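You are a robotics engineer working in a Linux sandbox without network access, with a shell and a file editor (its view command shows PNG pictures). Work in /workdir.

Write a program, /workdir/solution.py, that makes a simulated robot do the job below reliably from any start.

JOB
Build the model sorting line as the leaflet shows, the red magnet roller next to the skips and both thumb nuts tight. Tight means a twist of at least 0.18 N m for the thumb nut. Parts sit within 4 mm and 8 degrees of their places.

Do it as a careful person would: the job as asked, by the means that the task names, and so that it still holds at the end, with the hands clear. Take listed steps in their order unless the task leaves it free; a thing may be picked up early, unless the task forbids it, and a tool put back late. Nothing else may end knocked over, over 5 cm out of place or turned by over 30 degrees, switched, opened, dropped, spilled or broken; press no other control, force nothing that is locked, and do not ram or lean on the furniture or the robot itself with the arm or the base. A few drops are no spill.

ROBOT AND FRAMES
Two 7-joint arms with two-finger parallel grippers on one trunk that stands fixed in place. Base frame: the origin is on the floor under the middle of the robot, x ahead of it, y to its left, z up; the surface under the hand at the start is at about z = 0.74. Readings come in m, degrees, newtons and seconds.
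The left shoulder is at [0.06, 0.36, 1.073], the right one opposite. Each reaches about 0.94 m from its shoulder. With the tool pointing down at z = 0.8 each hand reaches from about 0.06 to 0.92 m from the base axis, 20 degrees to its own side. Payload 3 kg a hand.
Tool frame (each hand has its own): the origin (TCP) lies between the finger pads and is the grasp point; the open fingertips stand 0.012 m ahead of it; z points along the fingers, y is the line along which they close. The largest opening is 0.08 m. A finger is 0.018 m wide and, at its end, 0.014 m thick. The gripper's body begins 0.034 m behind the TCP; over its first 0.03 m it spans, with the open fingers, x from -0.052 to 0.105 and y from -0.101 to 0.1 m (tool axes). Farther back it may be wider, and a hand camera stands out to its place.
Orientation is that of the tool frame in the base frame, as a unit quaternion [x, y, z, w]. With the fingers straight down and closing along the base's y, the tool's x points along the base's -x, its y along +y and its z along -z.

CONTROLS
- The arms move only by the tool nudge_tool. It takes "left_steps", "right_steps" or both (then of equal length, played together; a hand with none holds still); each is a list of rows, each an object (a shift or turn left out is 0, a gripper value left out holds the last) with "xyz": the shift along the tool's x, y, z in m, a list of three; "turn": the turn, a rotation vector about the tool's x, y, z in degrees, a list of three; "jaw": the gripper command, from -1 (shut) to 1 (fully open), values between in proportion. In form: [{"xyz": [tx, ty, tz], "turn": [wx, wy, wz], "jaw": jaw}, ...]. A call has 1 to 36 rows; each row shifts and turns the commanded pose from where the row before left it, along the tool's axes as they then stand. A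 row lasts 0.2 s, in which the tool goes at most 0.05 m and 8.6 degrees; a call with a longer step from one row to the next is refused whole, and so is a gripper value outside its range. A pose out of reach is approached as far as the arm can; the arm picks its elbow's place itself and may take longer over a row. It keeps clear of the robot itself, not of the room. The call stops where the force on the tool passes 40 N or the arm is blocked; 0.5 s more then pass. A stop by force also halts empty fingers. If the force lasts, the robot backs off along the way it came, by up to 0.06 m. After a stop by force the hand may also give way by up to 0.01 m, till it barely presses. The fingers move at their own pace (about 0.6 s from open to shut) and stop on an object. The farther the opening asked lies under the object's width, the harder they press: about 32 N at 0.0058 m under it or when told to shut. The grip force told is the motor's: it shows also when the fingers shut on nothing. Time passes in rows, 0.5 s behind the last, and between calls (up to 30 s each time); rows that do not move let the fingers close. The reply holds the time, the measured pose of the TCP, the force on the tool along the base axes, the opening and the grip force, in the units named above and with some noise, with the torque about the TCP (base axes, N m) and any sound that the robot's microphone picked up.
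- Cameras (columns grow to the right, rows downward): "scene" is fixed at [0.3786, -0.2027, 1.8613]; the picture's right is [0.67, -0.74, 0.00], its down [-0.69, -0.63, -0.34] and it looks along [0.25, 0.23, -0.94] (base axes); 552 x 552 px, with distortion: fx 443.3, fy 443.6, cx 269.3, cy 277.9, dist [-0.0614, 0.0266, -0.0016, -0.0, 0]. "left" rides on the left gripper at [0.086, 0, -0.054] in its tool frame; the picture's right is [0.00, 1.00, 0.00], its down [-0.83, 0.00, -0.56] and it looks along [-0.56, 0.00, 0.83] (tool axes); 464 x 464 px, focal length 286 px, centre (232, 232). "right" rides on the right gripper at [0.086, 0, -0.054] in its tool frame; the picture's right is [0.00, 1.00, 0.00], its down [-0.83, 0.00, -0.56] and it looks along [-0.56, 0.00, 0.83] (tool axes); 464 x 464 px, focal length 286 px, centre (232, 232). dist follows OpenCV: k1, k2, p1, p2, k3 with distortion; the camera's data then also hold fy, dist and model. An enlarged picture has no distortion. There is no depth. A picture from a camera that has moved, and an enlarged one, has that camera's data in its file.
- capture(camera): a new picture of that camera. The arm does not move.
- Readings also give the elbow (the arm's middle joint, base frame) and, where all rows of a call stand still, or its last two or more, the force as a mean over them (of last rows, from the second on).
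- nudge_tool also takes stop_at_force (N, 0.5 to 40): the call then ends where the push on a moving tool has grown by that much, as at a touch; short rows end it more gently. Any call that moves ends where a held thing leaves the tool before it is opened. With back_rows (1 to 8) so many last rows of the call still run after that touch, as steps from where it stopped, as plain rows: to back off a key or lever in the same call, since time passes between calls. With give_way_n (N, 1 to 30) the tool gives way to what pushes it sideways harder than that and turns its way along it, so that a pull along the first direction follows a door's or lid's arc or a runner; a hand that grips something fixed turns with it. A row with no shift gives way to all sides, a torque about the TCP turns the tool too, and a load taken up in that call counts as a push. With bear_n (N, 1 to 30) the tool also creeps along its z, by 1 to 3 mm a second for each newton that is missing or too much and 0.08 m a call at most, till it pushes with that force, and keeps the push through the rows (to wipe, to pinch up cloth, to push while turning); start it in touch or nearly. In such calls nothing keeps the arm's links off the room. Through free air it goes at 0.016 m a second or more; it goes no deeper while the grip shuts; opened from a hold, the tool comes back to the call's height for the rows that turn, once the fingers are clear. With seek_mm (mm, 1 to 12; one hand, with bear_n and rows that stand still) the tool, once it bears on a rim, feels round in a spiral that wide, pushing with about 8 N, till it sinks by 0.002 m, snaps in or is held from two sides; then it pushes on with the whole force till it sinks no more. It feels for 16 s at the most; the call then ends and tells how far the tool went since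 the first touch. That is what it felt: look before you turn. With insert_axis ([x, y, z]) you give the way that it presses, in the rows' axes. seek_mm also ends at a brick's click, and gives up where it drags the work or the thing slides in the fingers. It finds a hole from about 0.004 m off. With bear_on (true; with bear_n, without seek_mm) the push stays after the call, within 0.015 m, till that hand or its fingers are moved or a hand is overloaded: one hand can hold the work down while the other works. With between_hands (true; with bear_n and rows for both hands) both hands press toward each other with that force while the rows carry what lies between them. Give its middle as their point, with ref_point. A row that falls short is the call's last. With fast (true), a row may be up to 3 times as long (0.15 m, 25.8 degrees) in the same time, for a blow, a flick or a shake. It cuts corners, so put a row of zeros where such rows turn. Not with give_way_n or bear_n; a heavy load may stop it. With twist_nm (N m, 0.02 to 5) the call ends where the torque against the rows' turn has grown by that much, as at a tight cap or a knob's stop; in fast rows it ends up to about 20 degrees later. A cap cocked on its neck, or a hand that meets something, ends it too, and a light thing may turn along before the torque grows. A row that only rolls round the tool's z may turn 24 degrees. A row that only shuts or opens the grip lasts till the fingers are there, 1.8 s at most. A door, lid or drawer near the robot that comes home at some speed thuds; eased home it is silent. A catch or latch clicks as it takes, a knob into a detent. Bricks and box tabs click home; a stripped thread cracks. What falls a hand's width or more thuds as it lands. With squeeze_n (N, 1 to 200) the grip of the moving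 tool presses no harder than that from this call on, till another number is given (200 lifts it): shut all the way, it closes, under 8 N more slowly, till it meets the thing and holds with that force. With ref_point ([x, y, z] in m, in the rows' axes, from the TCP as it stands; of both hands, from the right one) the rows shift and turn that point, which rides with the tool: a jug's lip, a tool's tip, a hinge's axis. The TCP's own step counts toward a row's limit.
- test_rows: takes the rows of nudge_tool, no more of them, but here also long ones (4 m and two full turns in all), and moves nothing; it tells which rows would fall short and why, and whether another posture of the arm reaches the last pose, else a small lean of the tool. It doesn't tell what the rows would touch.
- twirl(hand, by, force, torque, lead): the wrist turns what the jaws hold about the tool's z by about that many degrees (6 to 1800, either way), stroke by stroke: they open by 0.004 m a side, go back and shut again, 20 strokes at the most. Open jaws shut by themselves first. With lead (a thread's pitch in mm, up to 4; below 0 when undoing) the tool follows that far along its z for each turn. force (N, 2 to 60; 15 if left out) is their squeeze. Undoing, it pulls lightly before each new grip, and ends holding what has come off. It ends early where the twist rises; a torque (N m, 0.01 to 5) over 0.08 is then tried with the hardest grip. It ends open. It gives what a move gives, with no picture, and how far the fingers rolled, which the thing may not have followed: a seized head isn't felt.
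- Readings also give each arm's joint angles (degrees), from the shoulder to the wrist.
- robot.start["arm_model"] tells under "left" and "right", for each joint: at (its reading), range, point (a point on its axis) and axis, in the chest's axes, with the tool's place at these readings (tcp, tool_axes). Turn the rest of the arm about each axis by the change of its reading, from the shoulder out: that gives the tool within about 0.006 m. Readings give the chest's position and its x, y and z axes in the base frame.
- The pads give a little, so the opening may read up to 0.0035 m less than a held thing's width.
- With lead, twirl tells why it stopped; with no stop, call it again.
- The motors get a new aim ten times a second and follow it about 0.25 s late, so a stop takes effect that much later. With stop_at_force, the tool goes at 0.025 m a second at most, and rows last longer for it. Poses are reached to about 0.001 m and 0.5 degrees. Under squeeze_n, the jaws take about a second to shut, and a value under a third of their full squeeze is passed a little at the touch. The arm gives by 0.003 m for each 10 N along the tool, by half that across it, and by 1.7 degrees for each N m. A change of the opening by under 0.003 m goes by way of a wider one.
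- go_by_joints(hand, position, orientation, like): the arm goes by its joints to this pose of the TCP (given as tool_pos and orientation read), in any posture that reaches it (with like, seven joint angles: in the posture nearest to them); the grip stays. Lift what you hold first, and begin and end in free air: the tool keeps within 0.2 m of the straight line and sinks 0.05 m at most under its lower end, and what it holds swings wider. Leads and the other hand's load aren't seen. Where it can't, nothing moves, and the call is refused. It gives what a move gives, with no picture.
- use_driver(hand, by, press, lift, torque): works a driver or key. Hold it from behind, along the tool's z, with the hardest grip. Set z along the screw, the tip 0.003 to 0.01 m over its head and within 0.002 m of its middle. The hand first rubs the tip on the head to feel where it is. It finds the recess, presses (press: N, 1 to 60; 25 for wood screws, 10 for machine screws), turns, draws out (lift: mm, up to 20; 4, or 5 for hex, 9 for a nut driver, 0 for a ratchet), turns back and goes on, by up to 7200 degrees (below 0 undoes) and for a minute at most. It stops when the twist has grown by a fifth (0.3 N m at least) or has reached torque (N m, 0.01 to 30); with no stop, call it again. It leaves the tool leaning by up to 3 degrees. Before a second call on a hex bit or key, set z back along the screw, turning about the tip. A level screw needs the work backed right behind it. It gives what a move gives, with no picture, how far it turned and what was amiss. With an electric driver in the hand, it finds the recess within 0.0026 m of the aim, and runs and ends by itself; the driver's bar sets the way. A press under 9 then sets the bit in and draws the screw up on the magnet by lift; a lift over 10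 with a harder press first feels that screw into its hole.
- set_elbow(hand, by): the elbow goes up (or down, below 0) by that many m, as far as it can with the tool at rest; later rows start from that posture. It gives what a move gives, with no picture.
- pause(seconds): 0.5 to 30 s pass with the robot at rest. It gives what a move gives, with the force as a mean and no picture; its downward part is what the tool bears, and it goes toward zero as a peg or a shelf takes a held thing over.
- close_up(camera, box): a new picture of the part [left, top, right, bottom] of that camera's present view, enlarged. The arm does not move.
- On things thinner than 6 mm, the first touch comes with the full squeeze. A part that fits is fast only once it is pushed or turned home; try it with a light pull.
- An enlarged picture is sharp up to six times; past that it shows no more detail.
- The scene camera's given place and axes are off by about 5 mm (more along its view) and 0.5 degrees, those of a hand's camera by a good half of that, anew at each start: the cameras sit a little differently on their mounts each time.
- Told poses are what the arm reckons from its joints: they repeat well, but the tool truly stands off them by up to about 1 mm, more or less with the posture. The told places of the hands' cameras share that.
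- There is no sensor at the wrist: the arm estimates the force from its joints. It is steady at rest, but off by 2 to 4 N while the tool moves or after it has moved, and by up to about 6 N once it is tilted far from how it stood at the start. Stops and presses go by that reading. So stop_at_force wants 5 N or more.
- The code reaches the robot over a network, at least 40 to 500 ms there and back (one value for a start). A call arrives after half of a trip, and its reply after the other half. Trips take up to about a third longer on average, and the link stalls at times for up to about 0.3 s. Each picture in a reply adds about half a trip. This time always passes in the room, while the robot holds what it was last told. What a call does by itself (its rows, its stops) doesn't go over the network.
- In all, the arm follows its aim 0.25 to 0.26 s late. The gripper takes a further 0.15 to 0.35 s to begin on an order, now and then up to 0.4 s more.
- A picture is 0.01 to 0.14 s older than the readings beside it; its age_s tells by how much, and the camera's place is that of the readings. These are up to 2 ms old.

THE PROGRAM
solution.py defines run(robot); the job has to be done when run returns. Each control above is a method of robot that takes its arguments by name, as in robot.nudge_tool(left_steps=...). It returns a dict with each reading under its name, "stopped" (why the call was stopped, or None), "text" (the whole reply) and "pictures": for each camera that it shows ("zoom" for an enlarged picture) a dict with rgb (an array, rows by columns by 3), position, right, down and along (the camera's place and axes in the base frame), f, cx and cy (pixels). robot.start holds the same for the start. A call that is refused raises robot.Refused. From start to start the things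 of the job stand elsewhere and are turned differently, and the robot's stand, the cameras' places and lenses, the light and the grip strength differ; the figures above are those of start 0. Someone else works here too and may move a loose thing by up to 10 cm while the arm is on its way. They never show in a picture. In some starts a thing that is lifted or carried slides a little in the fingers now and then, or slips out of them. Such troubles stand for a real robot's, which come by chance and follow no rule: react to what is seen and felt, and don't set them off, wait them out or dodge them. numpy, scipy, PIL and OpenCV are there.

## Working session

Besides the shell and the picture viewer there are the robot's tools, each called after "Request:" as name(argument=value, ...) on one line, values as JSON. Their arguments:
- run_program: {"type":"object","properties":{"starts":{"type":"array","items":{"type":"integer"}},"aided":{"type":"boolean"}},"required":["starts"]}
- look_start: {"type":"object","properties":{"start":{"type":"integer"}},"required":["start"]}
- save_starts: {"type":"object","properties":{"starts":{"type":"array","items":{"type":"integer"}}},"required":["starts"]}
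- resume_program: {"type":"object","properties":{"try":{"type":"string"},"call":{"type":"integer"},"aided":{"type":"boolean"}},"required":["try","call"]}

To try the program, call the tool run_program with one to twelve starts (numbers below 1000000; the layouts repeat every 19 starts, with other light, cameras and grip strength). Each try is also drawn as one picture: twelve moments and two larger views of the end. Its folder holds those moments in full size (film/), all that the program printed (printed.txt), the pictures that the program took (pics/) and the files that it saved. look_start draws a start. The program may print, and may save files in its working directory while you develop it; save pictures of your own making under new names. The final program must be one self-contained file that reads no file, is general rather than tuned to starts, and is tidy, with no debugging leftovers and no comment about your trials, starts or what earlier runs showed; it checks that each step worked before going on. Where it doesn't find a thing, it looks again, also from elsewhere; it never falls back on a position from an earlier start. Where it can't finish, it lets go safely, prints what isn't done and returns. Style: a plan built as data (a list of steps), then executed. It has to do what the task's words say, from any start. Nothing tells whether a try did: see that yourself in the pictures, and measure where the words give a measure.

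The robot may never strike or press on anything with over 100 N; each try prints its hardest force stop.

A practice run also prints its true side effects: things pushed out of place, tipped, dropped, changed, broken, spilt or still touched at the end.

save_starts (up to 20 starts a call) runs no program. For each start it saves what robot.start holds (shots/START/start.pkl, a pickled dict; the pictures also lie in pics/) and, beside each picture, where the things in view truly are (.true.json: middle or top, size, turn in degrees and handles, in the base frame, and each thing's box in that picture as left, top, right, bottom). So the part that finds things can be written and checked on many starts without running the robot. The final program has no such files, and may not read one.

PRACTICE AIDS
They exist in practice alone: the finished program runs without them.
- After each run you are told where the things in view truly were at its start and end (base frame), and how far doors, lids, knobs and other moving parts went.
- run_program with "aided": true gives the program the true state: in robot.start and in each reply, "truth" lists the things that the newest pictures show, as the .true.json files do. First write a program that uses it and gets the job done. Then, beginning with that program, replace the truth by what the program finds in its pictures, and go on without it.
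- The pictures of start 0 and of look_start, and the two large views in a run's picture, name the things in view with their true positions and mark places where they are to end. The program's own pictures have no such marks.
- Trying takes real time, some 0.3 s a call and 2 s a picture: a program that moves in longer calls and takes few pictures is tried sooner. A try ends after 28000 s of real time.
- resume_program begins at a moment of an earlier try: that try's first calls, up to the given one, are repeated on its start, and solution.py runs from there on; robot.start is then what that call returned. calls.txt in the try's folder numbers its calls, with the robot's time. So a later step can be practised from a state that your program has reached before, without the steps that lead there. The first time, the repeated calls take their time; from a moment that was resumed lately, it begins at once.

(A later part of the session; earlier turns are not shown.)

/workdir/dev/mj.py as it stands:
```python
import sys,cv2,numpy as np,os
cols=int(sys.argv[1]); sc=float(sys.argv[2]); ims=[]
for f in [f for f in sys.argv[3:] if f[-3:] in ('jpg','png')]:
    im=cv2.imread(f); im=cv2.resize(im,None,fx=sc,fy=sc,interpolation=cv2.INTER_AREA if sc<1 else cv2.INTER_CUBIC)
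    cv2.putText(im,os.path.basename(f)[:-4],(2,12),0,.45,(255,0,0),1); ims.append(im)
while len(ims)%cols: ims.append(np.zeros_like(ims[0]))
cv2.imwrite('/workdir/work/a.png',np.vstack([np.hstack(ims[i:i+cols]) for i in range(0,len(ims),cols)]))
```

Request:
run_program(starts=[38,39,40,41,42,43,44,45,46,47,48,49])

```text
start 38: the program ran to its end; ended at 3135 s after 1433 calls; force stops 0; side effects: none; picture: runs/022_start38/film.png
truly, at the start (base frame, m): side frame middle [0.722, 0.325, 0.779], turned -90.0 degrees; pillar middle [0.765, -0.26, 0.79], turned -90.0 degrees; green skip middle [0.68, -0.193, 0.768], turned 91.0 degrees; side frame middle [0.778, 0.325, 0.779], turned -90.0 degrees; pillar middle [0.765, -0.32, 0.79], turned -90.0 degrees; yellow skip middle [0.647, -0.358, 0.768], turned -176.0 degrees; roller middle [0.625, 0.405, 0.762], turned -90.0 degrees; roller middle [0.625, 0.325, 0.762], turned -90.0 degrees; roller middle [0.625, 0.285, 0.762], turned -90.0 degrees; roller middle [0.625, 0.245, 0.762], turned -90.0 degrees; magnet roller middle [0.625, 0.365, 0.762], turned -90.0 degrees; feed chute middle [0.758, 0.041, 0.798], turned 164.0 degrees; camera bridge middle [0.824, -0.392, 0.756], turned 5.0 degrees; thumb nut middle [0.574, -0.193, 0.756], turned 26.0 degrees; thumb nut middle [0.5, -0.279, 0.749], turned 27.0 degrees; orange t-shirt middle [0.604, 0.607, 0.77], its own corners (two of the hem, then the upper outer ends) [[0.636, 0.618, 0.748], [0.61, 0.625, 0.741], [0.545, 0.693, 0.741], [0.631, 0.507, 0.742]], the middle of its top edge [0.56, 0.59, 0.742], 22% lying open
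truly, at the end (base frame, m): side frame middle [0.566, 0.039, 0.782], turned -90.0 degrees; pillar middle [0.656, 0.058, 0.806], turned -63.0 degrees; green skip middle [0.567, -0.093, 0.774], turned 90.0 degrees; side frame middle [0.634, 0.039, 0.782], turned -90.0 degrees; pillar middle [0.543, 0.058, 0.806], turned -82.0 degrees; yellow skip middle [0.633, -0.093, 0.774], turned -90.0 degrees; roller middle [0.6, 0.002, 0.802], turned -90.0 degrees; roller middle [0.6, 0.111, 0.802], turned -90.0 degrees; roller middle [0.6, 0.074, 0.802], turned -90.0 degrees; roller middle [0.599, 0.039, 0.802], turned 90.0 degrees; magnet roller middle [0.6, -0.034, 0.802], turned -90.0 degrees; feed chute middle [0.6, 0.159, 0.804], turned -90.0 degrees; camera bridge middle [0.599, 0.058, 0.859], turned -90.0 degrees; thumb nut middle [0.656, 0.057, 0.871], turned 1.0 degrees; thumb nut middle [0.544, 0.057, 0.871], turned 31.0 degrees; orange t-shirt middle [0.604, 0.607, 0.77], its own corners (two of the hem, then the upper outer ends) [[0.636, 0.618, 0.748], [0.61, 0.625, 0.741], [0.545, 0.693, 0.741], [0.631, 0.507, 0.742]], the middle of its top edge [0.56, 0.59, 0.742], 22% lying open
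the pillar does not go in
the pillar does not go in
the thumb nut is not seen on the near stud
the right arm does not reach its pose
the right arm does not reach its pose
the right arm does not reach its pose
the right arm does not reach its pose
the right arm does not reach its pose
the right arm does not reach its pose
the right arm does not reach its pose

start 39: the program ran to its end; ended at 362 s after 233 calls; force stops 0; side effects: none; picture: runs/022_start39/film.png
truly, at the start (base frame, m): side frame middle [0.722, 0.375, 0.779], turned -90.0 degrees; pillar middle [0.765, -0.21, 0.79], turned -90.0 degrees; green skip middle [0.68, -0.135, 0.768], turned -90.0 degrees; side frame middle [0.778, 0.375, 0.779], turned -90.0 degrees; pillar middle [0.765, -0.27, 0.79], turned -90.0 degrees; yellow skip middle [0.68, -0.21, 0.768], turned -90.0 degrees; roller middle [0.625, 0.455, 0.762], turned -90.0 degrees; roller middle [0.625, 0.375, 0.762], turned -90.0 degrees; roller middle [0.625, 0.335, 0.762], turned -90.0 degrees; roller middle [0.625, 0.295, 0.762], turned -90.0 degrees; magnet roller middle [0.625, 0.415, 0.762], turned -90.0 degrees; feed chute middle [0.602, -0.136, 0.798], turned 70.0 degrees; camera bridge middle [0.832, -0.294, 0.755], turned -173.0 degrees; thumb nut middle [0.513, -0.178, 0.756], turned -88.0 degrees; thumb nut middle [0.61, -0.237, 0.756], turned 32.0 degrees; sorting line base middle [0.6, 0.083, 0.809], turned -90.0 degrees
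truly, at the end (base frame, m): side frame middle [0.567, 0.088, 0.782], turned -90.0 degrees; pillar middle [0.765, -0.21, 0.79], turned -90.0 degrees; green skip middle [0.68, -0.135, 0.768], turned -90.0 degrees; side frame middle [0.635, 0.088, 0.782], turned -90.0 degrees; pillar middle [0.765, -0.27, 0.79], turned -90.0 degrees; yellow skip middle [0.633, -0.043, 0.774], turned 90.0 degrees; roller middle [0.601, 0.053, 0.802], turned -90.0 degrees; roller middle [0.599, 0.16, 0.802], turned -90.0 degrees; roller middle [0.601, 0.124, 0.802], turned -90.0 degrees; roller middle [0.602, 0.088, 0.802], turned -90.0 degrees; magnet roller middle [0.6, 0.017, 0.802], turned -90.0 degrees; feed chute middle [0.602, -0.136, 0.798], turned 70.0 degrees; camera bridge middle [0.832, -0.294, 0.755], turned -173.0 degrees; thumb nut middle [0.513, -0.178, 0.756], turned -88.0 degrees; thumb nut middle [0.61, -0.237, 0.756], turned 32.0 degrees; sorting line base middle [0.6, 0.082, 0.809], turned -90.0 degrees
no green skip can be taken
no green skip can be taken
no green skip can be taken
no green skip can be taken
no green skip can be taken
no green skip can be taken
no green skip can be taken
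no green skip can be taken

start 40: the program ran to its end; ended at 378 s after 270 calls; force stops 0; side effects: none; picture: runs/022_start40/film.png
truly, at the start (base frame, m): side frame middle [0.772, 0.275, 0.779], turned -90.0 degrees; pillar middle [0.815, -0.31, 0.79], turned -90.0 degrees; green skip middle [0.73, -0.235, 0.768], turned -90.0 degrees; side frame middle [0.828, 0.275, 0.779], turned -90.0 degrees; pillar middle [0.815, -0.37, 0.79], turned -90.0 degrees; yellow skip middle [0.708, -0.31, 0.768], turned -61.0 degrees; roller middle [0.675, 0.354, 0.762], turned -90.0 degrees; roller middle [0.675, 0.274, 0.762], turned -90.0 degrees; roller middle [0.675, 0.234, 0.762], turned -90.0 degrees; roller middle [0.675, 0.194, 0.762], turned -90.0 degrees; magnet roller middle [0.675, 0.314, 0.762], turned -90.0 degrees; feed chute middle [0.905, -0.326, 0.79], turned -85.0 degrees; camera bridge middle [0.601, -0.386, 0.764], turned -95.0 degrees; thumb nut middle [0.561, -0.214, 0.756], turned -144.0 degrees; thumb nut middle [0.613, -0.333, 0.756], turned 58.0 degrees; orange t-shirt middle [0.654, 0.557, 0.77], its own corners (two of the hem, then the upper outer ends) [[0.686, 0.568, 0.748], [0.66, 0.575, 0.741], [0.596, 0.643, 0.741], [0.681, 0.457, 0.742]], the middle of its top edge [0.61, 0.54, 0.742], 22% lying open
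truly, at the end (base frame, m): side frame middle [0.684, -0.011, 0.782], turned -90.0 degrees; pillar middle [0.815, -0.31, 0.79], turned -90.0 degrees; green skip middle [0.618, -0.143, 0.774], turned -90.0 degrees; side frame middle [0.616, -0.011, 0.782], turned -90.0 degrees; pillar middle [0.815, -0.37, 0.79], turned -90.0 degrees; yellow skip middle [0.684, -0.143, 0.774], turned 90.0 degrees; roller middle [0.651, -0.048, 0.802], turned -90.0 degrees; roller middle [0.649, 0.061, 0.802], turned -90.0 degrees; roller middle [0.651, 0.024, 0.802], turned -90.0 degrees; roller middle [0.652, -0.011, 0.802], turned -90.0 degrees; magnet roller middle [0.651, -0.083, 0.802], turned -90.0 degrees; feed chute middle [0.905, -0.326, 0.79], turned -85.0 degrees; camera bridge middle [0.601, -0.387, 0.764], turned -95.0 degrees; thumb nut middle [0.561, -0.214, 0.756], turned -144.0 degrees; thumb nut middle [0.613, -0.333, 0.756], turned 58.0 degrees; red napkin middle [0.684, -0.55, 0.752], its own corners [[0.715, -0.577, 0.741], [0.671, -0.624, 0.761], [0.632, -0.586, 0.752], [0.759, -0.47, 0.741]], 33% lying open
the side frame slipped out of the fingers
the green skip is not where it was
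no feed chute can be taken
no feed chute can be taken
no feed chute can be taken
no feed chute can be taken
no feed chute can be taken
no feed chute can be taken
no feed chute can be taken
no feed chute can be taken

start 41: the program ran to its end; ended at 324 s after 119 calls; force stops 0; side effects: line side0 is still touched; picture: runs/022_start41/film.png
truly, at the start (base frame, m): side frame middle [0.722, 0.325, 0.779], turned -90.0 degrees; pillar middle [0.765, -0.26, 0.79], turned -90.0 degrees; green skip middle [0.721, -0.109, 0.768], turned -155.0 degrees; side frame middle [0.778, 0.325, 0.779], turned -90.0 degrees; pillar middle [0.765, -0.32, 0.79], turned -90.0 degrees; yellow skip middle [0.662, -0.206, 0.768], turned 50.0 degrees; roller middle [0.625, 0.404, 0.762], turned -90.0 degrees; roller middle [0.625, 0.324, 0.762], turned -90.0 degrees; roller middle [0.625, 0.284, 0.762], turned -90.0 degrees; roller middle [0.625, 0.244, 0.762], turned -90.0 degrees; magnet roller middle [0.625, 0.364, 0.762], turned -90.0 degrees; feed chute middle [0.761, -0.387, 0.79], turned -98.0 degrees; camera bridge middle [0.496, -0.203, 0.757], turned 150.0 degrees; thumb nut middle [0.6, -0.185, 0.756], turned -90.0 degrees; thumb nut middle [0.6, -0.255, 0.756], turned -90.0 degrees; sorting line base middle [0.6, 0.033, 0.809], turned -90.0 degrees
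truly, at the end (base frame, m): side frame middle [0.567, 0.002, 0.815], turned -90.0 degrees; pillar middle [0.765, -0.26, 0.79], turned -90.0 degrees; green skip middle [0.721, -0.109, 0.768], turned -155.0 degrees; side frame middle [0.635, 0.038, 0.782], turned -90.0 degrees; pillar middle [0.765, -0.32, 0.79], turned -90.0 degrees; yellow skip middle [0.662, -0.206, 0.768], turned 50.0 degrees; roller middle [0.625, 0.404, 0.762], turned -90.0 degrees; roller middle [0.625, 0.324, 0.762], turned -90.0 degrees; roller middle [0.625, 0.284, 0.762], turned -90.0 degrees; roller middle [0.625, 0.244, 0.762], turned -90.0 degrees; magnet roller middle [0.625, 0.364, 0.762], turned -90.0 degrees; feed chute middle [0.761, -0.387, 0.79], turned -98.0 degrees; camera bridge middle [0.496, -0.204, 0.757], turned 149.0 degrees; thumb nut middle [0.6, -0.185, 0.756], turned -90.0 degrees; thumb nut middle [0.6, -0.255, 0.756], turned -90.0 degrees; sorting line base middle [0.6, 0.032, 0.809], turned -90.0 degrees
the side frame does not go in
the side frame does not go in
the side frame does not go in
the side frame does not go in
the side frame does not go in
the side frame does not go in
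the side frame sits wrong in the fingers
the side frame sits wrong in the fingers

start 42: the program ran to its end; ended at 249 s after 160 calls; force stops 0; side effects: line roller3 is still touched; picture: runs/022_start42/film.png
truly, at the start (base frame, m): side frame middle [0.772, 0.275, 0.779], turned -90.0 degrees; pillar middle [0.815, -0.31, 0.79], turned -90.0 degrees; green skip middle [0.73, -0.235, 0.768], turned -90.0 degrees; side frame middle [0.828, 0.275, 0.779], turned -90.0 degrees; pillar middle [0.815, -0.37, 0.79], turned -90.0 degrees; yellow skip middle [0.75, -0.328, 0.768], turned -95.0 degrees; roller middle [0.675, 0.355, 0.762], turned -90.0 degrees; roller middle [0.675, 0.275, 0.762], turned -90.0 degrees; roller middle [0.675, 0.235, 0.762], turned -90.0 degrees; roller middle [0.675, 0.195, 0.762], turned -90.0 degrees; magnet roller middle [0.675, 0.315, 0.762], turned -90.0 degrees; feed chute middle [0.83, -0.12, 0.798], turned -78.0 degrees; camera bridge middle [0.593, -0.336, 0.763], turned 13.0 degrees; thumb nut middle [0.65, -0.235, 0.756], turned -90.0 degrees; thumb nut middle [0.65, -0.305, 0.756], turned -90.0 degrees; orange t-shirt middle [0.654, 0.557, 0.77], its own corners (two of the hem, then the upper outer ends) [[0.686, 0.568, 0.748], [0.66, 0.575, 0.741], [0.596, 0.643, 0.741], [0.681, 0.457, 0.742]], the middle of its top edge [0.61, 0.54, 0.742], 22% lying open
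truly, at the end (base frame, m): side frame middle [0.616, -0.011, 0.782], turned -90.0 degrees; pillar middle [0.815, -0.31, 0.79], turned -90.0 degrees; green skip middle [0.73, -0.235, 0.768], turned -90.0 degrees; side frame middle [0.684, -0.011, 0.782], turned -90.0 degrees; pillar middle [0.815, -0.37, 0.79], turned -90.0 degrees; yellow skip middle [0.75, -0.328, 0.768], turned -95.0 degrees; roller middle [0.65, -0.048, 0.802], turned -90.0 degrees; roller middle [0.652, -0.01, 0.802], turned -90.0 degrees; roller middle [0.651, 0.026, 0.834], turned -90.0 degrees; magnet roller middle [0.65, -0.083, 0.802], turned -91.0 degrees; feed chute middle [0.83, -0.12, 0.798], turned -78.0 degrees; camera bridge middle [0.593, -0.336, 0.763], turned 13.0 degrees; thumb nut middle [0.65, -0.235, 0.756], turned -90.0 degrees; thumb nut middle [0.65, -0.305, 0.756], turned -90.0 degrees; sorting line base middle [0.65, -0.018, 0.809], turned -90.0 degrees; sorting line board middle [0.71, -0.01, 0.753], turned -90.0 degrees
the black roller sits wrong in the fingers
the black roller sits wrong in the fingers
the black roller sits wrong in the fingers
the black roller sits wrong in the fingers
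the black roller sits wrong in the fingers
the black roller sits wrong in the fingers
the black roller sits wrong in the fingers
the black roller sits wrong in the fingers

start 43: the program ran to its end; ended at 1146 s after 531 calls; force stops 0; side effects: line roller1 is still touched; picture: runs/022_start43/film.png
truly, at the start (base frame, m): side frame middle [0.722, 0.275, 0.779], turned -90.0 degrees; pillar middle [0.765, -0.31, 0.79], turned -90.0 degrees; green skip middle [0.68, -0.235, 0.768], turned -90.0 degrees; side frame middle [0.778, 0.275, 0.779], turned -90.0 degrees; pillar middle [0.765, -0.37, 0.79], turned -90.0 degrees; yellow skip middle [0.68, -0.31, 0.768], turned -90.0 degrees; roller middle [0.625, 0.354, 0.762], turned -90.0 degrees; roller middle [0.625, 0.274, 0.762], turned -90.0 degrees; roller middle [0.625, 0.234, 0.762], turned -90.0 degrees; roller middle [0.625, 0.194, 0.762], turned -90.0 degrees; magnet roller middle [0.625, 0.314, 0.762], turned -90.0 degrees; feed chute middle [0.842, -0.31, 0.79], turned -171.0 degrees; camera bridge middle [0.645, -0.377, 0.767], turned -90.0 degrees; thumb nut middle [0.543, -0.225, 0.756], turned -151.0 degrees; thumb nut middle [0.541, -0.288, 0.756], turned -35.0 degrees; sorting line base middle [0.6, -0.017, 0.809], turned -90.0 degrees
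truly, at the end (base frame, m): side frame middle [0.567, -0.01, 0.782], turned -90.0 degrees; pillar middle [0.765, -0.31, 0.79], turned -90.0 degrees; green skip middle [0.68, -0.235, 0.768], turned -90.0 degrees; side frame middle [0.635, -0.01, 0.782], turned -90.0 degrees; pillar middle [0.765, -0.37, 0.79], turned -90.0 degrees; yellow skip middle [0.68, -0.31, 0.768], turned -90.0 degrees; roller middle [0.601, -0.046, 0.802], turned -90.0 degrees; roller middle [0.603, 0.025, 0.821], turned -90.0 degrees; roller middle [0.604, 0.026, 0.801], turned -90.0 degrees; roller middle [0.602, -0.011, 0.802], turned -90.0 degrees; magnet roller middle [0.601, -0.082, 0.802], turned -90.0 degrees; feed chute middle [0.842, -0.31, 0.79], turned -171.0 degrees; camera bridge middle [0.645, -0.377, 0.767], turned -90.0 degrees; thumb nut middle [0.543, -0.225, 0.756], turned -151.0 degrees; thumb nut middle [0.541, -0.288, 0.756], turned -35.0 degrees; sorting line base middle [0.601, -0.018, 0.809], turned -90.0 degrees
the black roller is not seen in notch 4 from the skips
the right arm does not reach its pose
the left arm does not reach its pose
the left arm does not reach its pose
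the left arm does not reach its pose
the left arm does not reach its pose
the left arm does not reach its pose
the left arm does not reach its pose

start 44: the program ran to its end; ended at 245 s after 154 calls; force stops 0; side effects: line roller2 is still touched; picture: runs/022_start44/film.png
truly, at the start (base frame, m): side frame middle [0.722, 0.225, 0.779], turned -90.0 degrees; pillar middle [0.765, -0.36, 0.79], turned -90.0 degrees; green skip middle [0.68, -0.285, 0.768], turned -90.0 degrees; side frame middle [0.778, 0.225, 0.779], turned -90.0 degrees; pillar middle [0.765, -0.42, 0.79], turned -90.0 degrees; yellow skip middle [0.641, -0.366, 0.768], turned 10.0 degrees; roller middle [0.625, 0.304, 0.762], turned -90.0 degrees; roller middle [0.625, 0.224, 0.762], turned -90.0 degrees; roller middle [0.625, 0.184, 0.762], turned -90.0 degrees; roller middle [0.625, 0.144, 0.762], turned -90.0 degrees; magnet roller middle [0.625, 0.264, 0.762], turned -90.0 degrees; feed chute middle [0.835, -0.446, 0.79], turned 6.0 degrees; camera bridge middle [0.645, -0.427, 0.767], turned -90.0 degrees; thumb nut middle [0.546, -0.336, 0.756], turned -14.0 degrees; thumb nut middle [0.524, -0.396, 0.756], turned -20.0 degrees; sorting line base middle [0.6, -0.067, 0.809], turned -90.0 degrees
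truly, at the end (base frame, m): side frame middle [0.566, -0.061, 0.782], turned -90.0 degrees; pillar middle [0.765, -0.36, 0.79], turned -90.0 degrees; green skip middle [0.68, -0.285, 0.768], turned -90.0 degrees; side frame middle [0.634, -0.061, 0.782], turned -90.0 degrees; pillar middle [0.765, -0.42, 0.79], turned -90.0 degrees; yellow skip middle [0.641, -0.366, 0.768], turned 10.0 degrees; roller middle [0.6, -0.096, 0.802], turned 90.0 degrees; roller middle [0.625, 0.224, 0.762], turned -90.0 degrees; roller middle [0.625, 0.185, 0.812], turned -90.0 degrees; roller middle [0.598, -0.06, 0.802], turned -90.0 degrees; magnet roller middle [0.601, -0.132, 0.802], turned -90.0 degrees; feed chute middle [0.835, -0.446, 0.79], turned 6.0 degrees; camera bridge middle [0.645, -0.427, 0.767], turned -90.0 degrees; thumb nut middle [0.546, -0.336, 0.756], turned -14.0 degrees; thumb nut middle [0.524, -0.396, 0.756], turned -21.0 degrees; sorting line board middle [0.66, -0.06, 0.753], turned -90.0 degrees
the black roller is not seen in notch 3 from the skips
the black roller sits wrong in the fingers
the black roller sits wrong in the fingers
the black roller sits wrong in the fingers
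the black roller sits wrong in the fingers
the black roller sits wrong in the fingers
the black roller sits wrong in the fingers
the black roller sits wrong in the fingers

start 45: the program ran to its end; ended at 3042 s after 1396 calls; force stops 0; side effects: none; picture: runs/022_start45/film.png
truly, at the start (base frame, m): side frame middle [0.722, 0.325, 0.779], turned -90.0 degrees; pillar middle [0.765, -0.26, 0.79], turned -90.0 degrees; green skip middle [0.68, -0.185, 0.768], turned -90.0 degrees; side frame middle [0.778, 0.325, 0.779], turned -90.0 degrees; pillar middle [0.765, -0.32, 0.79], turned -90.0 degrees; yellow skip middle [0.665, -0.261, 0.768], turned 46.0 degrees; roller middle [0.625, 0.404, 0.762], turned -90.0 degrees; roller middle [0.625, 0.324, 0.762], turned -90.0 degrees; roller middle [0.625, 0.284, 0.762], turned -90.0 degrees; roller middle [0.625, 0.244, 0.762], turned -90.0 degrees; magnet roller middle [0.625, 0.364, 0.762], turned -90.0 degrees; feed chute middle [0.729, -0.091, 0.798], turned -31.0 degrees; camera bridge middle [0.802, -0.409, 0.755], turned -112.0 degrees; thumb nut middle [0.517, -0.161, 0.756], turned 97.0 degrees; thumb nut middle [0.514, -0.281, 0.756], turned -87.0 degrees; red napkin middle [0.634, -0.5, 0.752], its own corners [[0.665, -0.527, 0.741], [0.621, -0.574, 0.761], [0.582, -0.536, 0.752], [0.709, -0.42, 0.741]], 33% lying open
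truly, at the end (base frame, m): side frame middle [0.565, 0.039, 0.782], turned -90.0 degrees; pillar middle [0.655, 0.057, 0.806], turned -82.0 degrees; green skip middle [0.566, -0.094, 0.774], turned -90.0 degrees; side frame middle [0.633, 0.039, 0.782], turned -90.0 degrees; pillar middle [0.543, 0.057, 0.806], turned -81.0 degrees; yellow skip middle [0.632, -0.094, 0.774], turned 90.0 degrees; roller middle [0.599, 0.002, 0.802], turned -90.0 degrees; roller middle [0.599, 0.039, 0.802], turned -90.0 degrees; roller middle [0.599, 0.111, 0.802], turned -90.0 degrees; roller middle [0.6, 0.074, 0.802], turned -90.0 degrees; magnet roller middle [0.6, -0.033, 0.802], turned -90.0 degrees; feed chute middle [0.599, 0.159, 0.804], turned -90.0 degrees; camera bridge middle [0.599, 0.057, 0.859], turned -90.0 degrees; thumb nut middle [0.543, 0.057, 0.871], turned 90.0 degrees; thumb nut middle [0.655, 0.057, 0.871], turned -91.0 degrees; orange t-shirt middle [0.604, 0.607, 0.77], its own corners (two of the hem, then the upper outer ends) [[0.636, 0.618, 0.748], [0.61, 0.625, 0.741], [0.546, 0.693, 0.741], [0.631, 0.507, 0.742]], the middle of its top edge [0.56, 0.59, 0.742], 22% lying open
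the thumb nut is not seen on the near stud
the right arm does not reach its pose
the right arm does not reach its pose
the right arm does not reach its pose
the right arm does not reach its pose
the right arm does not reach its pose
the right arm does not reach its pose
the right arm does not reach its pose

start 46: the program ran to its end; ended at 301 s after 216 calls; force stops 0; side effects: none; picture: runs/022_start46/film.png
truly, at the start (base frame, m): side frame middle [0.722, 0.325, 0.779], turned -90.0 degrees; pillar middle [0.765, -0.26, 0.79], turned -90.0 degrees; green skip middle [0.68, -0.185, 0.768], turned -90.0 degrees; side frame middle [0.778, 0.325, 0.779], turned -90.0 degrees; pillar middle [0.765, -0.32, 0.79], turned -90.0 degrees; yellow skip middle [0.659, -0.266, 0.768], turned 28.0 degrees; roller middle [0.625, 0.405, 0.762], turned -90.0 degrees; roller middle [0.625, 0.325, 0.762], turned -90.0 degrees; roller middle [0.625, 0.285, 0.762], turned -90.0 degrees; roller middle [0.625, 0.245, 0.762], turned -90.0 degrees; magnet roller middle [0.625, 0.365, 0.762], turned -90.0 degrees; feed chute middle [0.606, -0.166, 0.798], turned -3.0 degrees; camera bridge middle [0.645, -0.327, 0.767], turned -90.0 degrees; thumb nut middle [0.538, -0.17, 0.756], turned -177.0 degrees; thumb nut middle [0.574, -0.228, 0.756], turned -118.0 degrees; sorting line base middle [0.6, 0.033, 0.809], turned -90.0 degrees
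truly, at the end (base frame, m): side frame middle [0.566, 0.039, 0.782], turned -90.0 degrees; pillar middle [0.765, -0.26, 0.79], turned -90.0 degrees; green skip middle [0.68, -0.185, 0.768], turned -90.0 degrees; side frame middle [0.634, 0.039, 0.782], turned -90.0 degrees; pillar middle [0.765, -0.32, 0.79], turned -90.0 degrees; yellow skip middle [0.659, -0.266, 0.768], turned 28.0 degrees; roller middle [0.599, 0.002, 0.802], turned -90.0 degrees; roller middle [0.6, 0.039, 0.802], turned -90.0 degrees; roller middle [0.599, 0.111, 0.802], turned -90.0 degrees; roller middle [0.601, 0.074, 0.802], turned -90.0 degrees; magnet roller middle [0.599, -0.033, 0.802], turned -90.0 degrees; feed chute middle [0.606, -0.166, 0.798], turned -3.0 degrees; camera bridge middle [0.645, -0.327, 0.767], turned -90.0 degrees; thumb nut middle [0.538, -0.17, 0.756], turned -177.0 degrees; thumb nut middle [0.574, -0.228, 0.756], turned -118.0 degrees; red napkin middle [0.634, -0.5, 0.752], its own corners [[0.666, -0.526, 0.741], [0.622, -0.573, 0.761], [0.582, -0.536, 0.752], [0.71, -0.419, 0.741]], 33% lying open
no yellow skip can be taken
no yellow skip can be taken
no yellow skip can be taken
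no yellow skip can be taken
no yellow skip can be taken
no yellow skip can be taken
no yellow skip can be taken
no yellow skip can be taken

start 47: the program ran to its end; ended at 69 s after 47 calls; force stops 0; side effects: none; picture: runs/022_start47/film.png
truly, at the start (base frame, m): side frame middle [0.772, 0.325, 0.779], turned -90.0 degrees; pillar middle [0.815, -0.26, 0.79], turned -90.0 degrees; green skip middle [0.712, -0.186, 0.768], turned -112.0 degrees; side frame middle [0.828, 0.325, 0.779], turned -90.0 degrees; pillar middle [0.815, -0.32, 0.79], turned -90.0 degrees; yellow skip middle [0.73, -0.26, 0.768], turned -90.0 degrees; roller middle [0.675, 0.405, 0.762], turned -90.0 degrees; roller middle [0.675, 0.325, 0.762], turned -90.0 degrees; roller middle [0.675, 0.285, 0.762], turned -90.0 degrees; roller middle [0.675, 0.245, 0.762], turned -90.0 degrees; magnet roller middle [0.675, 0.365, 0.762], turned -90.0 degrees; feed chute middle [0.903, -0.262, 0.79], turned 121.0 degrees; camera bridge middle [0.695, -0.327, 0.767], turned -90.0 degrees; thumb nut middle [0.585, -0.156, 0.756], turned 61.0 degrees; thumb nut middle [0.574, -0.212, 0.756], turned 159.0 degrees; sorting line base middle [0.65, 0.033, 0.809], turned -90.0 degrees
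truly, at the end (base frame, m): side frame middle [0.772, 0.325, 0.779], turned -90.0 degrees; pillar middle [0.815, -0.26, 0.79], turned -90.0 degrees; green skip middle [0.712, -0.186, 0.768], turned -112.0 degrees; side frame middle [0.828, 0.326, 0.779], turned -90.0 degrees; pillar middle [0.815, -0.32, 0.79], turned -90.0 degrees; yellow skip middle [0.73, -0.26, 0.768], turned -90.0 degrees; roller middle [0.675, 0.405, 0.762], turned -90.0 degrees; roller middle [0.675, 0.325, 0.762], turned -90.0 degrees; roller middle [0.675, 0.285, 0.762], turned -90.0 degrees; roller middle [0.675, 0.245, 0.762], turned -90.0 degrees; magnet roller middle [0.675, 0.365, 0.762], turned -90.0 degrees; feed chute middle [0.903, -0.262, 0.79], turned 121.0 degrees; camera bridge middle [0.695, -0.327, 0.767], turned -90.0 degrees; thumb nut middle [0.585, -0.156, 0.756], turned 61.0 degrees; thumb nut middle [0.574, -0.212, 0.756], turned 159.0 degrees; sorting line board middle [0.71, 0.04, 0.753], turned -90.0 degrees
truly, parts that move: recycling station waste flap turns from 0 (shut) to 70 (open) degrees: -0 at the start, -0 to -0 on the way, -0 at the end
the side frame slipped out of the fingers
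there is no free way
there is no free way
there is no free way
there is no free way
there is no free way
there is no free way
there is no free way

start 48: the program ran to its end; ended at 292 s after 155 calls; force stops 0; side effects: line roller2 is still touched; picture: runs/022_start48/film.png
truly, at the start (base frame, m): side frame middle [0.722, 0.325, 0.779], turned -90.0 degrees; pillar middle [0.765, -0.26, 0.79], turned -90.0 degrees; green skip middle [0.741, -0.082, 0.768], turned -74.0 degrees; side frame middle [0.778, 0.325, 0.779], turned -90.0 degrees; pillar middle [0.765, -0.32, 0.79], turned -90.0 degrees; yellow skip middle [0.667, -0.251, 0.768], turned 95.0 degrees; roller middle [0.625, 0.404, 0.762], turned -90.0 degrees; roller middle [0.625, 0.324, 0.762], turned -90.0 degrees; roller middle [0.625, 0.284, 0.762], turned -90.0 degrees; roller middle [0.625, 0.244, 0.762], turned -90.0 degrees; magnet roller middle [0.625, 0.364, 0.762], turned -90.0 degrees; feed chute middle [0.453, -0.234, 0.764], turned 178.0 degrees; camera bridge middle [0.533, -0.324, 0.763], turned 68.0 degrees; thumb nut middle [0.645, -0.199, 0.756], turned 178.0 degrees; thumb nut middle [0.6, -0.255, 0.756], turned -90.0 degrees; sorting line base middle [0.6, 0.033, 0.809], turned -90.0 degrees
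truly, at the end (base frame, m): side frame middle [0.566, 0.039, 0.782], turned -90.0 degrees; pillar middle [0.765, -0.26, 0.79], turned -90.0 degrees; green skip middle [0.741, -0.082, 0.768], turned -74.0 degrees; side frame middle [0.633, 0.039, 0.782], turned -90.0 degrees; pillar middle [0.765, -0.32, 0.79], turned -90.0 degrees; yellow skip middle [0.667, -0.251, 0.768], turned 95.0 degrees; roller middle [0.6, 0.003, 0.802], turned -89.0 degrees; roller middle [0.625, 0.324, 0.762], turned -90.0 degrees; roller middle [0.599, 0.076, 0.834], turned -90.0 degrees; roller middle [0.599, 0.039, 0.802], turned -90.0 degrees; magnet roller middle [0.599, -0.033, 0.802], turned -90.0 degrees; feed chute middle [0.453, -0.234, 0.764], turned 178.0 degrees; camera bridge middle [0.533, -0.324, 0.763], turned 68.0 degrees; thumb nut middle [0.645, -0.199, 0.756], turned 178.0 degrees; thumb nut middle [0.6, -0.255, 0.756], turned -90.0 degrees; sorting line base middle [0.6, 0.032, 0.809], turned -90.0 degrees
the black roller sits wrong in the fingers
the black roller sits wrong in the fingers
the black roller sits wrong in the fingers
the black roller sits wrong in the fingers
the black roller sits wrong in the fingers
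the black roller sits wrong in the fingers
the black roller sits wrong in the fingers
the black roller sits wrong in the fingers

start 49: the program ran to its end; ended at 206 s after 103 calls; force stops 0; side effects: none; picture: runs/022_start49/film.png
truly, at the start (base frame, m): side frame middle [0.822, 0.225, 0.779], turned -90.0 degrees; pillar middle [0.865, -0.36, 0.79], turned -90.0 degrees; green skip middle [0.78, -0.285, 0.768], turned -90.0 degrees; side frame middle [0.878, 0.225, 0.779], turned -90.0 degrees; pillar middle [0.865, -0.42, 0.79], turned -90.0 degrees; yellow skip middle [0.768, -0.371, 0.768], turned -161.0 degrees; roller middle [0.725, 0.304, 0.762], turned -90.0 degrees; roller middle [0.725, 0.224, 0.762], turned -90.0 degrees; roller middle [0.725, 0.184, 0.762], turned -90.0 degrees; roller middle [0.725, 0.144, 0.762], turned -90.0 degrees; magnet roller middle [0.725, 0.264, 0.762], turned -90.0 degrees; feed chute middle [0.835, -0.149, 0.798], turned -63.0 degrees; camera bridge middle [0.913, -0.503, 0.756], turned 63.0 degrees; thumb nut middle [0.63, -0.279, 0.756], turned 28.0 degrees; thumb nut middle [0.6, -0.352, 0.751], turned -62.0 degrees; orange t-shirt middle [0.704, 0.507, 0.77], its own corners (two of the hem, then the upper outer ends) [[0.736, 0.518, 0.748], [0.71, 0.525, 0.741], [0.646, 0.593, 0.741], [0.731, 0.407, 0.742]], the middle of its top edge [0.66, 0.49, 0.742], 22% lying open
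truly, at the end (base frame, m): side frame middle [0.734, -0.06, 0.782], turned -90.0 degrees; pillar middle [0.865, -0.36, 0.79], turned -90.0 degrees; green skip middle [0.78, -0.285, 0.768], turned -90.0 degrees; side frame middle [0.878, 0.225, 0.779], turned -90.0 degrees; pillar middle [0.865, -0.42, 0.79], turned -90.0 degrees; yellow skip middle [0.768, -0.371, 0.768], turned -161.0 degrees; roller middle [0.725, 0.304, 0.762], turned -90.0 degrees; roller middle [0.725, 0.224, 0.762], turned -90.0 degrees; roller middle [0.725, 0.184, 0.762], turned -90.0 degrees; roller middle [0.725, 0.144, 0.762], turned -90.0 degrees; magnet roller middle [0.725, 0.264, 0.762], turned -90.0 degrees; feed chute middle [0.835, -0.149, 0.798], turned -63.0 degrees; camera bridge middle [0.913, -0.503, 0.756], turned 63.0 degrees; thumb nut middle [0.63, -0.279, 0.756], turned 27.0 degrees; thumb nut middle [0.6, -0.352, 0.751], turned -62.0 degrees; orange t-shirt middle [0.704, 0.507, 0.77], its own corners (two of the hem, then the upper outer ends) [[0.736, 0.518, 0.748], [0.71, 0.525, 0.741], [0.646, 0.593, 0.741], [0.731, 0.407, 0.742]], the middle of its top edge [0.66, 0.49, 0.742], 22% lying open
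the side frame is not where it was
the side frame is not where it was
the side frame is not where it was
the side frame is not where it was
the side frame is not where it was
the side frame is not where it was
the side frame is not where it was
the side frame is not where it was
```

```bash
cd /workdir; for d in runs/022_*; do echo "== $d $(grep -c TAKE $d/log.txt) $(tail -1 $d/log.txt)"; grep SETBACK $d/log.txt | cut -c1-110 | uniq -f1 -c | head -12; done
```

```text
== runs/022_start38 15 [1433] END cpu 350 real 4282
      2 [302] SETBACK the pillar does not go in
      1 [396] SETBACK the thumb nut is not seen on the near stud
      7 [542] SETBACK the right arm does not reach its pose
      1 [1433] SETBACK gave up
== runs/022_start39 8 [233] END cpu 64 real 566
      8 [212] SETBACK no green skip can be taken
      1 [233] SETBACK gave up
== runs/022_start40 10 [270] END cpu 68 real 628
      1 [45] SETBACK the side frame slipped out of the fingers
      1 [224] SETBACK the green skip is not where it was
      8 [249] SETBACK no feed chute can be taken
      1 [270] SETBACK gave up
== runs/022_start41 2 [119] END cpu 28 real 731
      6 [75] SETBACK the side frame does not go in
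      2 [119] SETBACK the side frame sits wrong in the fingers
      1 [119] SETBACK gave up
== runs/022_start42 6 [160] END cpu 53 real 403
      8 [160] SETBACK the black roller sits wrong in the fingers
      1 [160] SETBACK gave up
== runs/022_start43 7 [531] END cpu 135 real 1496
      1 [166] SETBACK the black roller is not seen in notch 4 from the skips
      1 [322] SETBACK the right arm does not reach its pose
      6 [481] SETBACK the left arm does not reach its pose
      1 [531] SETBACK gave up
== runs/022_start44 6 [154] END cpu 46 real 400
      1 [144] SETBACK the black roller is not seen in notch 3 from the skips
      7 [154] SETBACK the black roller sits wrong in the fingers
      1 [154] SETBACK gave up
== runs/022_start45 15 [1396] END cpu 314 real 3958
      1 [371] SETBACK the thumb nut is not seen on the near stud
      7 [518] SETBACK the right arm does not reach its pose
      1 [1396] SETBACK gave up
== runs/022_start46 7 [216] END cpu 62 real 498
      8 [195] SETBACK no yellow skip can be taken
      1 [216] SETBACK gave up
== runs/022_start47 1 [47] END cpu 16 real 120
      1 [47] SETBACK the side frame slipped out of the fingers
      7 [47] SETBACK there is no free way
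      1 [47] SETBACK gave up
== runs/022_start48 6 [155] END cpu 41 real 437
      8 [155] SETBACK the black roller sits wrong in the fingers
      1 [155] SETBACK gave up
== runs/022_start49 9 [103] END cpu 44 real 297
      8 [68] SETBACK the side frame is not where it was
      1 [103] SETBACK gave up
```

```bash
cd /workdir && sed -n '/TAKE/,$p' runs/022_start47/log.txt | head -6 | cut -c1-200; sed -n '/TAKE/,$p' runs/022_start40/log.txt | head -9| cut -c1-200; echo; sed -n '/\[5[5-9]\] TAKE/,$p' runs/022_start41/log.txt | head -32 | cut -c1-170; echo; grep -A14 "TAKE" runs/022_start49/log.txt | sed -n '12,26p' | cut -c1-200; tail -4 runs/022_start47/calls.txt
```

```text
[36] TAKE left side frame [178.14 292.57  14.92] grasp [ 0. 18. 48.] x [ 0. -1.  0.] z [ 0.  0. -1.] cpu 14 real 90 sim 39.7
[39] scan left 0.9s 1 pics ?side frame [122.07 292.38  15.05] tilt 0
[39] examine side frame change [-0.86  1.82  2.93  1.46  0.71 -0.12] support 0.99
[43]   glide off [-1.2  -0.51  0.02] [ 0.05 -0.05  0.02] dF [ 3.5  0.4 -2.1] 
[46] held side frame change(tool) [ 0.07  0.05  1.61 -0.27 -1.36 -0.04] support 0.95 opening 0.0078
[47]   reply nudge_tool {} | stopped in row 9 (left hand): the held thing left the tool; the commanded pose is now the measured one | left joints allow a turn about the tool's z of: [140.0, -210.0] he
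[36] TAKE left side frame [177.96 292.43  14.51] grasp [ 0. 18. 48.] x [ 0. -1.  0.] z [ 0.  0. -1.] cpu 15 real 94 sim 41.4
[40] scan left 1.1s 2 pics ?side frame [121.81 292.32  14.64] tilt 0
[40] examine side frame change [-0.42  0.44  1.46  0.68  0.23  0.  ] support 0.77
[43]   glide off [ 0.51  0.72 -0.32] [ 0.1  -0.09 -0.24] dF [ 1.3  1.1 -1.3] 
[45] SETBACK the side frame slipped out of the fingers
[49] scan left 1.1s 3 pics +side frame [178.18 289.97  18.81] tilt 3; +side frame [122.06 292.33  14.77] tilt 0
[49] TAKE left side frame [122.06 292.33  14.77] grasp [ 0. 18. 48.] x [ 0. -1.  0.] z [ 0.  0. -1.] cpu 17 real 126 sim 70.8
[51] examine side frame change [-0.3   0.61  1.42  0.81  0.01  0.08] support 0.99
[54]   glide off [ 0.34  0.3  -0.49] [ 0.33 -0.14  0.49] dF [2.2 1.4 0.5] 

[59] TAKE left side frame [123.5  328.09  15.66] grasp [ 0. 18. 48.] x [ 0. -1.  0.] z [ 0.  0. -1.] cpu 18 real 175 sim 113.1
[61] examine side frame change [ 0.13  0.07 -0.27 -0.03 -0.99  0.43] support 0.84
[64]   glide off [-0.08 -0.85  0.31] [ 0.05 -0.24  0.11] dF [0.2 0.3 0. ] 
[67] held side frame change(tool) [ 0.12  0.05  1.33  0.18 -1.21 -0.07] support 0.88 opening 0.0077
[69] held side frame change(tool) [ 0.05  0.01 -0.06  0.13  0.11 -0.  ] support 0.85 opening 0.0077
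[69] base [ 0.5   0.37 -0.42 -0.01  0.02  0.09] support 0.88
[71]   move 1 calls off [-0.05  0.59  0.4 ] [0.04 0.13 0.25]
[72]   glide off [0.08 0.39 7.9 ] [-0.28 -0.2   0.24] dF [0.5 0.6 0.2] stopped in row 7 
[73]   press {} [ 0.1 -0.9 -1.3] [-4.3  1.4  6.5] 
[74]   press {'seek_mm': 3} [-0.5 -2.2 -0.7] [-7.2  5.4  9.8] 
[75] SETBACK the side frame does not go in
[77] held side frame change(tool) [ 2.73  0.01 -2.06  0.15 -4.35 -0.01] support 0.86 opening 0.0077
[77] base [ 0.76 -0.5  -0.19 -0.06 -0.06  0.24] support 0.84
[79]   move 1 calls off [ 0.07 -0.73 -0.08] [-0.2   0.35 -0.21]
[80]   glide off [ 0.32 -1.26 10.92] [-0.77  0.42  0.04] dF [-0.4 -0.7  0.6] stopped in row 5 
[81]   press {} [ 0.4  0.7 -2. ] [-3.9  4.7  6.7] 
[82]   press {'seek_mm': 3} [-2.5  0.3 -1.3] [-2.1 -1.2  6.3] 
[83] SETBACK the side frame does not go in
[85] held side frame change(tool) [ 0.42  0.03 -0.85 -0.27 -5.05 -0.04] support 0.82 opening 0.0077
[85] base [ 1.25 -0.32 -0.45 -0.09  0.02  0.18] support 0.88
[87]   move 1 calls off [-0.36 -0.32 -0.27] [-0.18  0.16 -0.15]
[88]   glide off [ 0.18 -0.72  9.93] [-0.59  0.05  0.09] dF [-0.5  1.4  0.3] stopped in row 6 
[89]   press {} [ 0.1 -0.3 -1.3] [-3.   4.6  8.1] 
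[90]   press {'seek_mm': 3} [-0.5  3.9 -0.5] [-0.3 -0.9  5.7] 
[91] SETBACK the side frame does not go in
[93] held side frame change(tool) [ 0.45 -0.02 -0.87 -0.01 -3.76 -0.06] support 0.82 opening 0.0077
[93] base [ 1.2  -0.58  0.25 -0.07 -0.12 -0.35] support 0.87
[95]   move 1 calls off [-0.41 -0.33 -0.33] [ 0.12  0.03 -0.16]
[96]   glide off [ 0.09 -0.03  9.47] [-0.54 -0.03  0.41] dF [-0.1  1.   0.7] stopped in row 6 
[97]   press {} [ 0.2  0.1 -1.3] [-3.2  3.3  6.5] 
[98]   press {'seek_mm': 3} [-0.1  0.1 -0.5] [-5.5  4.8  8.7] 
[99] SETBACK the side frame does not go in

[66] TAKE left side frame [177.68 292.14  14.48] grasp [ 0. 45. 48.] x [ 0. -1.  0.] z [ 0.  0. -1.] cpu 20 real 177 sim 109.3
[68] scan left 1.5s 1 pics ?side frame [177.68 292.14  14.48] tilt 0
[68] SETBACK the side frame is not where it was
[68] examine side frame change [0. 0. 0. 0. 0. 0.] support 0.52
[71] scan left 1.0s 2 pics +side frame [177.79 291.77  14.7 ] tilt 0
[71] TAKE left side frame [177.79 291.77  14.7 ] grasp [ 0. 45. 48.] x [ 0. -1.  0.] z [ 0.  0. -1.] cpu 23 real 193 sim 122.1
[73] scan left 1.6s 1 pics ?side frame [177.79 291.77  14.7 ] tilt 0
[73] SETBACK the side frame is not where it was
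[73] examine side frame change [0. 0. 0. 0. 0. 0.] support 0.53
[76] scan left 1.0s 2 pics +side frame [177.7  292.    14.48] tilt 0
[76] TAKE left side frame [177.7  292.    14.48] grasp [ 0. 45. 48.] x [ 0. -1.  0.] z [ 0.  0. -1.] cpu 27 real 208 sim 134.8
[78] scan left 1.4s 1 pics ?side frame [177.7  292.    14.48] tilt 0
[78] SETBACK the side frame is not where it was
[78] examine side frame change [0. 0. 0. 0. 0. 0.] support 0.53
[81] scan left 1.0s 2 pics +side frame [177.49 291.88  14.86] tilt 0
44 63.7 s nudge_tool
45 65.7 s nudge_tool
46 65.8 s capture
47 68.6 s nudge_tool
```

```bash
cd /workdir && sed -n '/\[36\] TAKE/,/\[59\] TAKE/p' runs/022_start41/log.txt | cut -c1-220; grep "reply" runs/022_start47/log.txt | cut -c150-400; python3 dev/mj.py 3 1 $(ls runs/022_start49/dbg/*_68_*.jpg | head -2) $(ls runs/022_start47/dbg/*_39_*.jpg) $(ls runs/022_start41/dbg/*_69_*.jpg)
```

```text
ow a turn about the tool's z of: [140.0, -210.0] heard: thud stopped in row 9 (left hand): the held thing left the tool; the commanded pose is now the measured one
```

View /workdir/work/a.png

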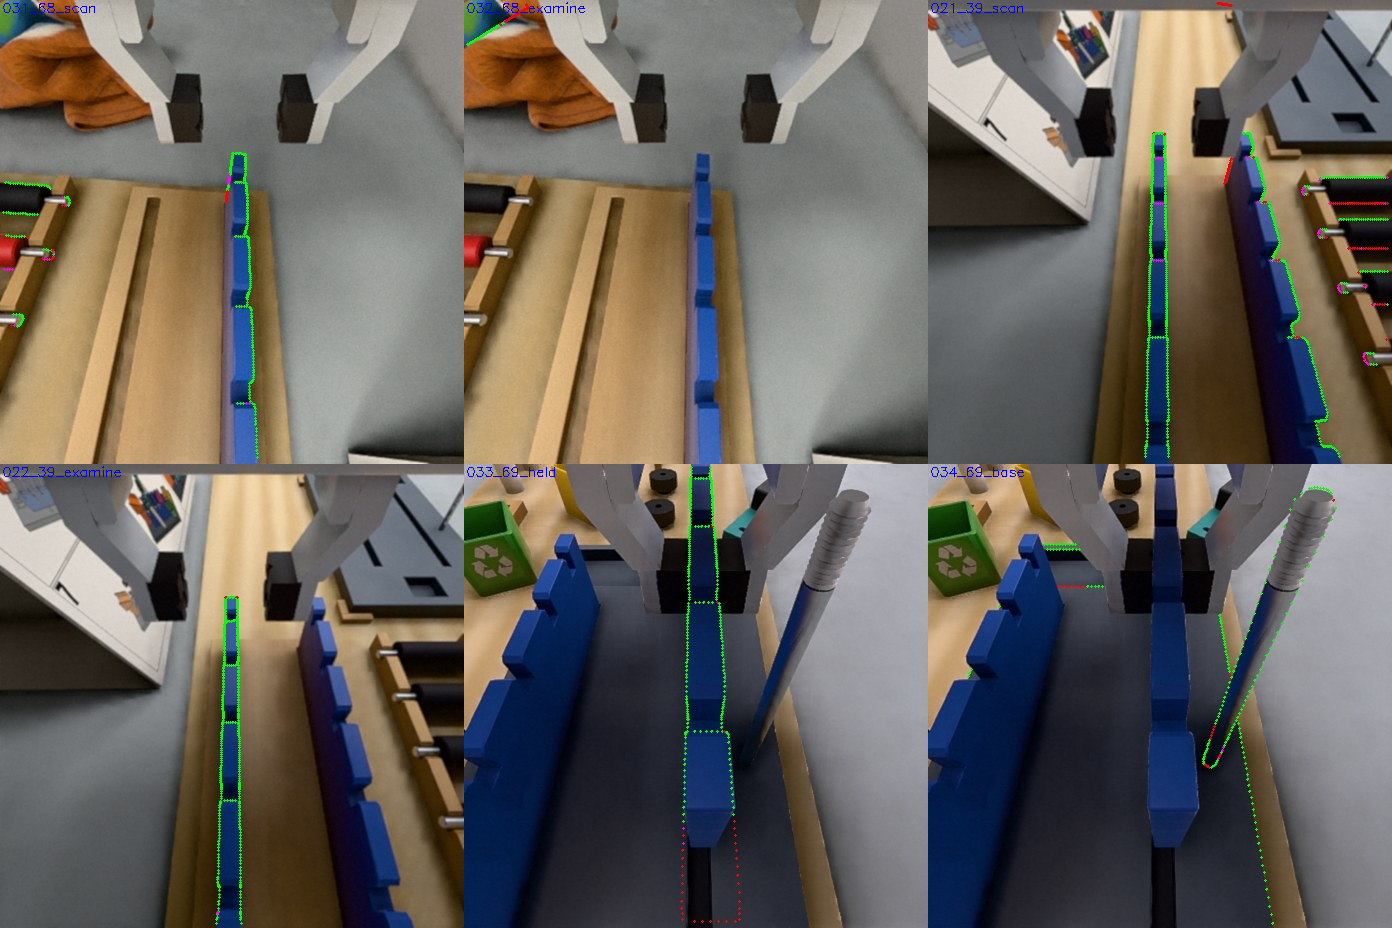

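```bash
cd /workdir && ls runs/022_start47/film; cat runs/022_start47/printed.txt | head -3; python3 dev/mj.py 2 1.2 $(ls runs/022_start47/film/* | tail -4)
```

```text
00_0s.png
01_6s.png
02_13s.png
03_18s.png
04_24s.png
05_30s.png
06_41s.png
07_50s.png
08_56s.png
09_62s.png
10_69s.png
11_69s.png
the side frame slipped out of the fingers
there is no free way
there is no free way
```

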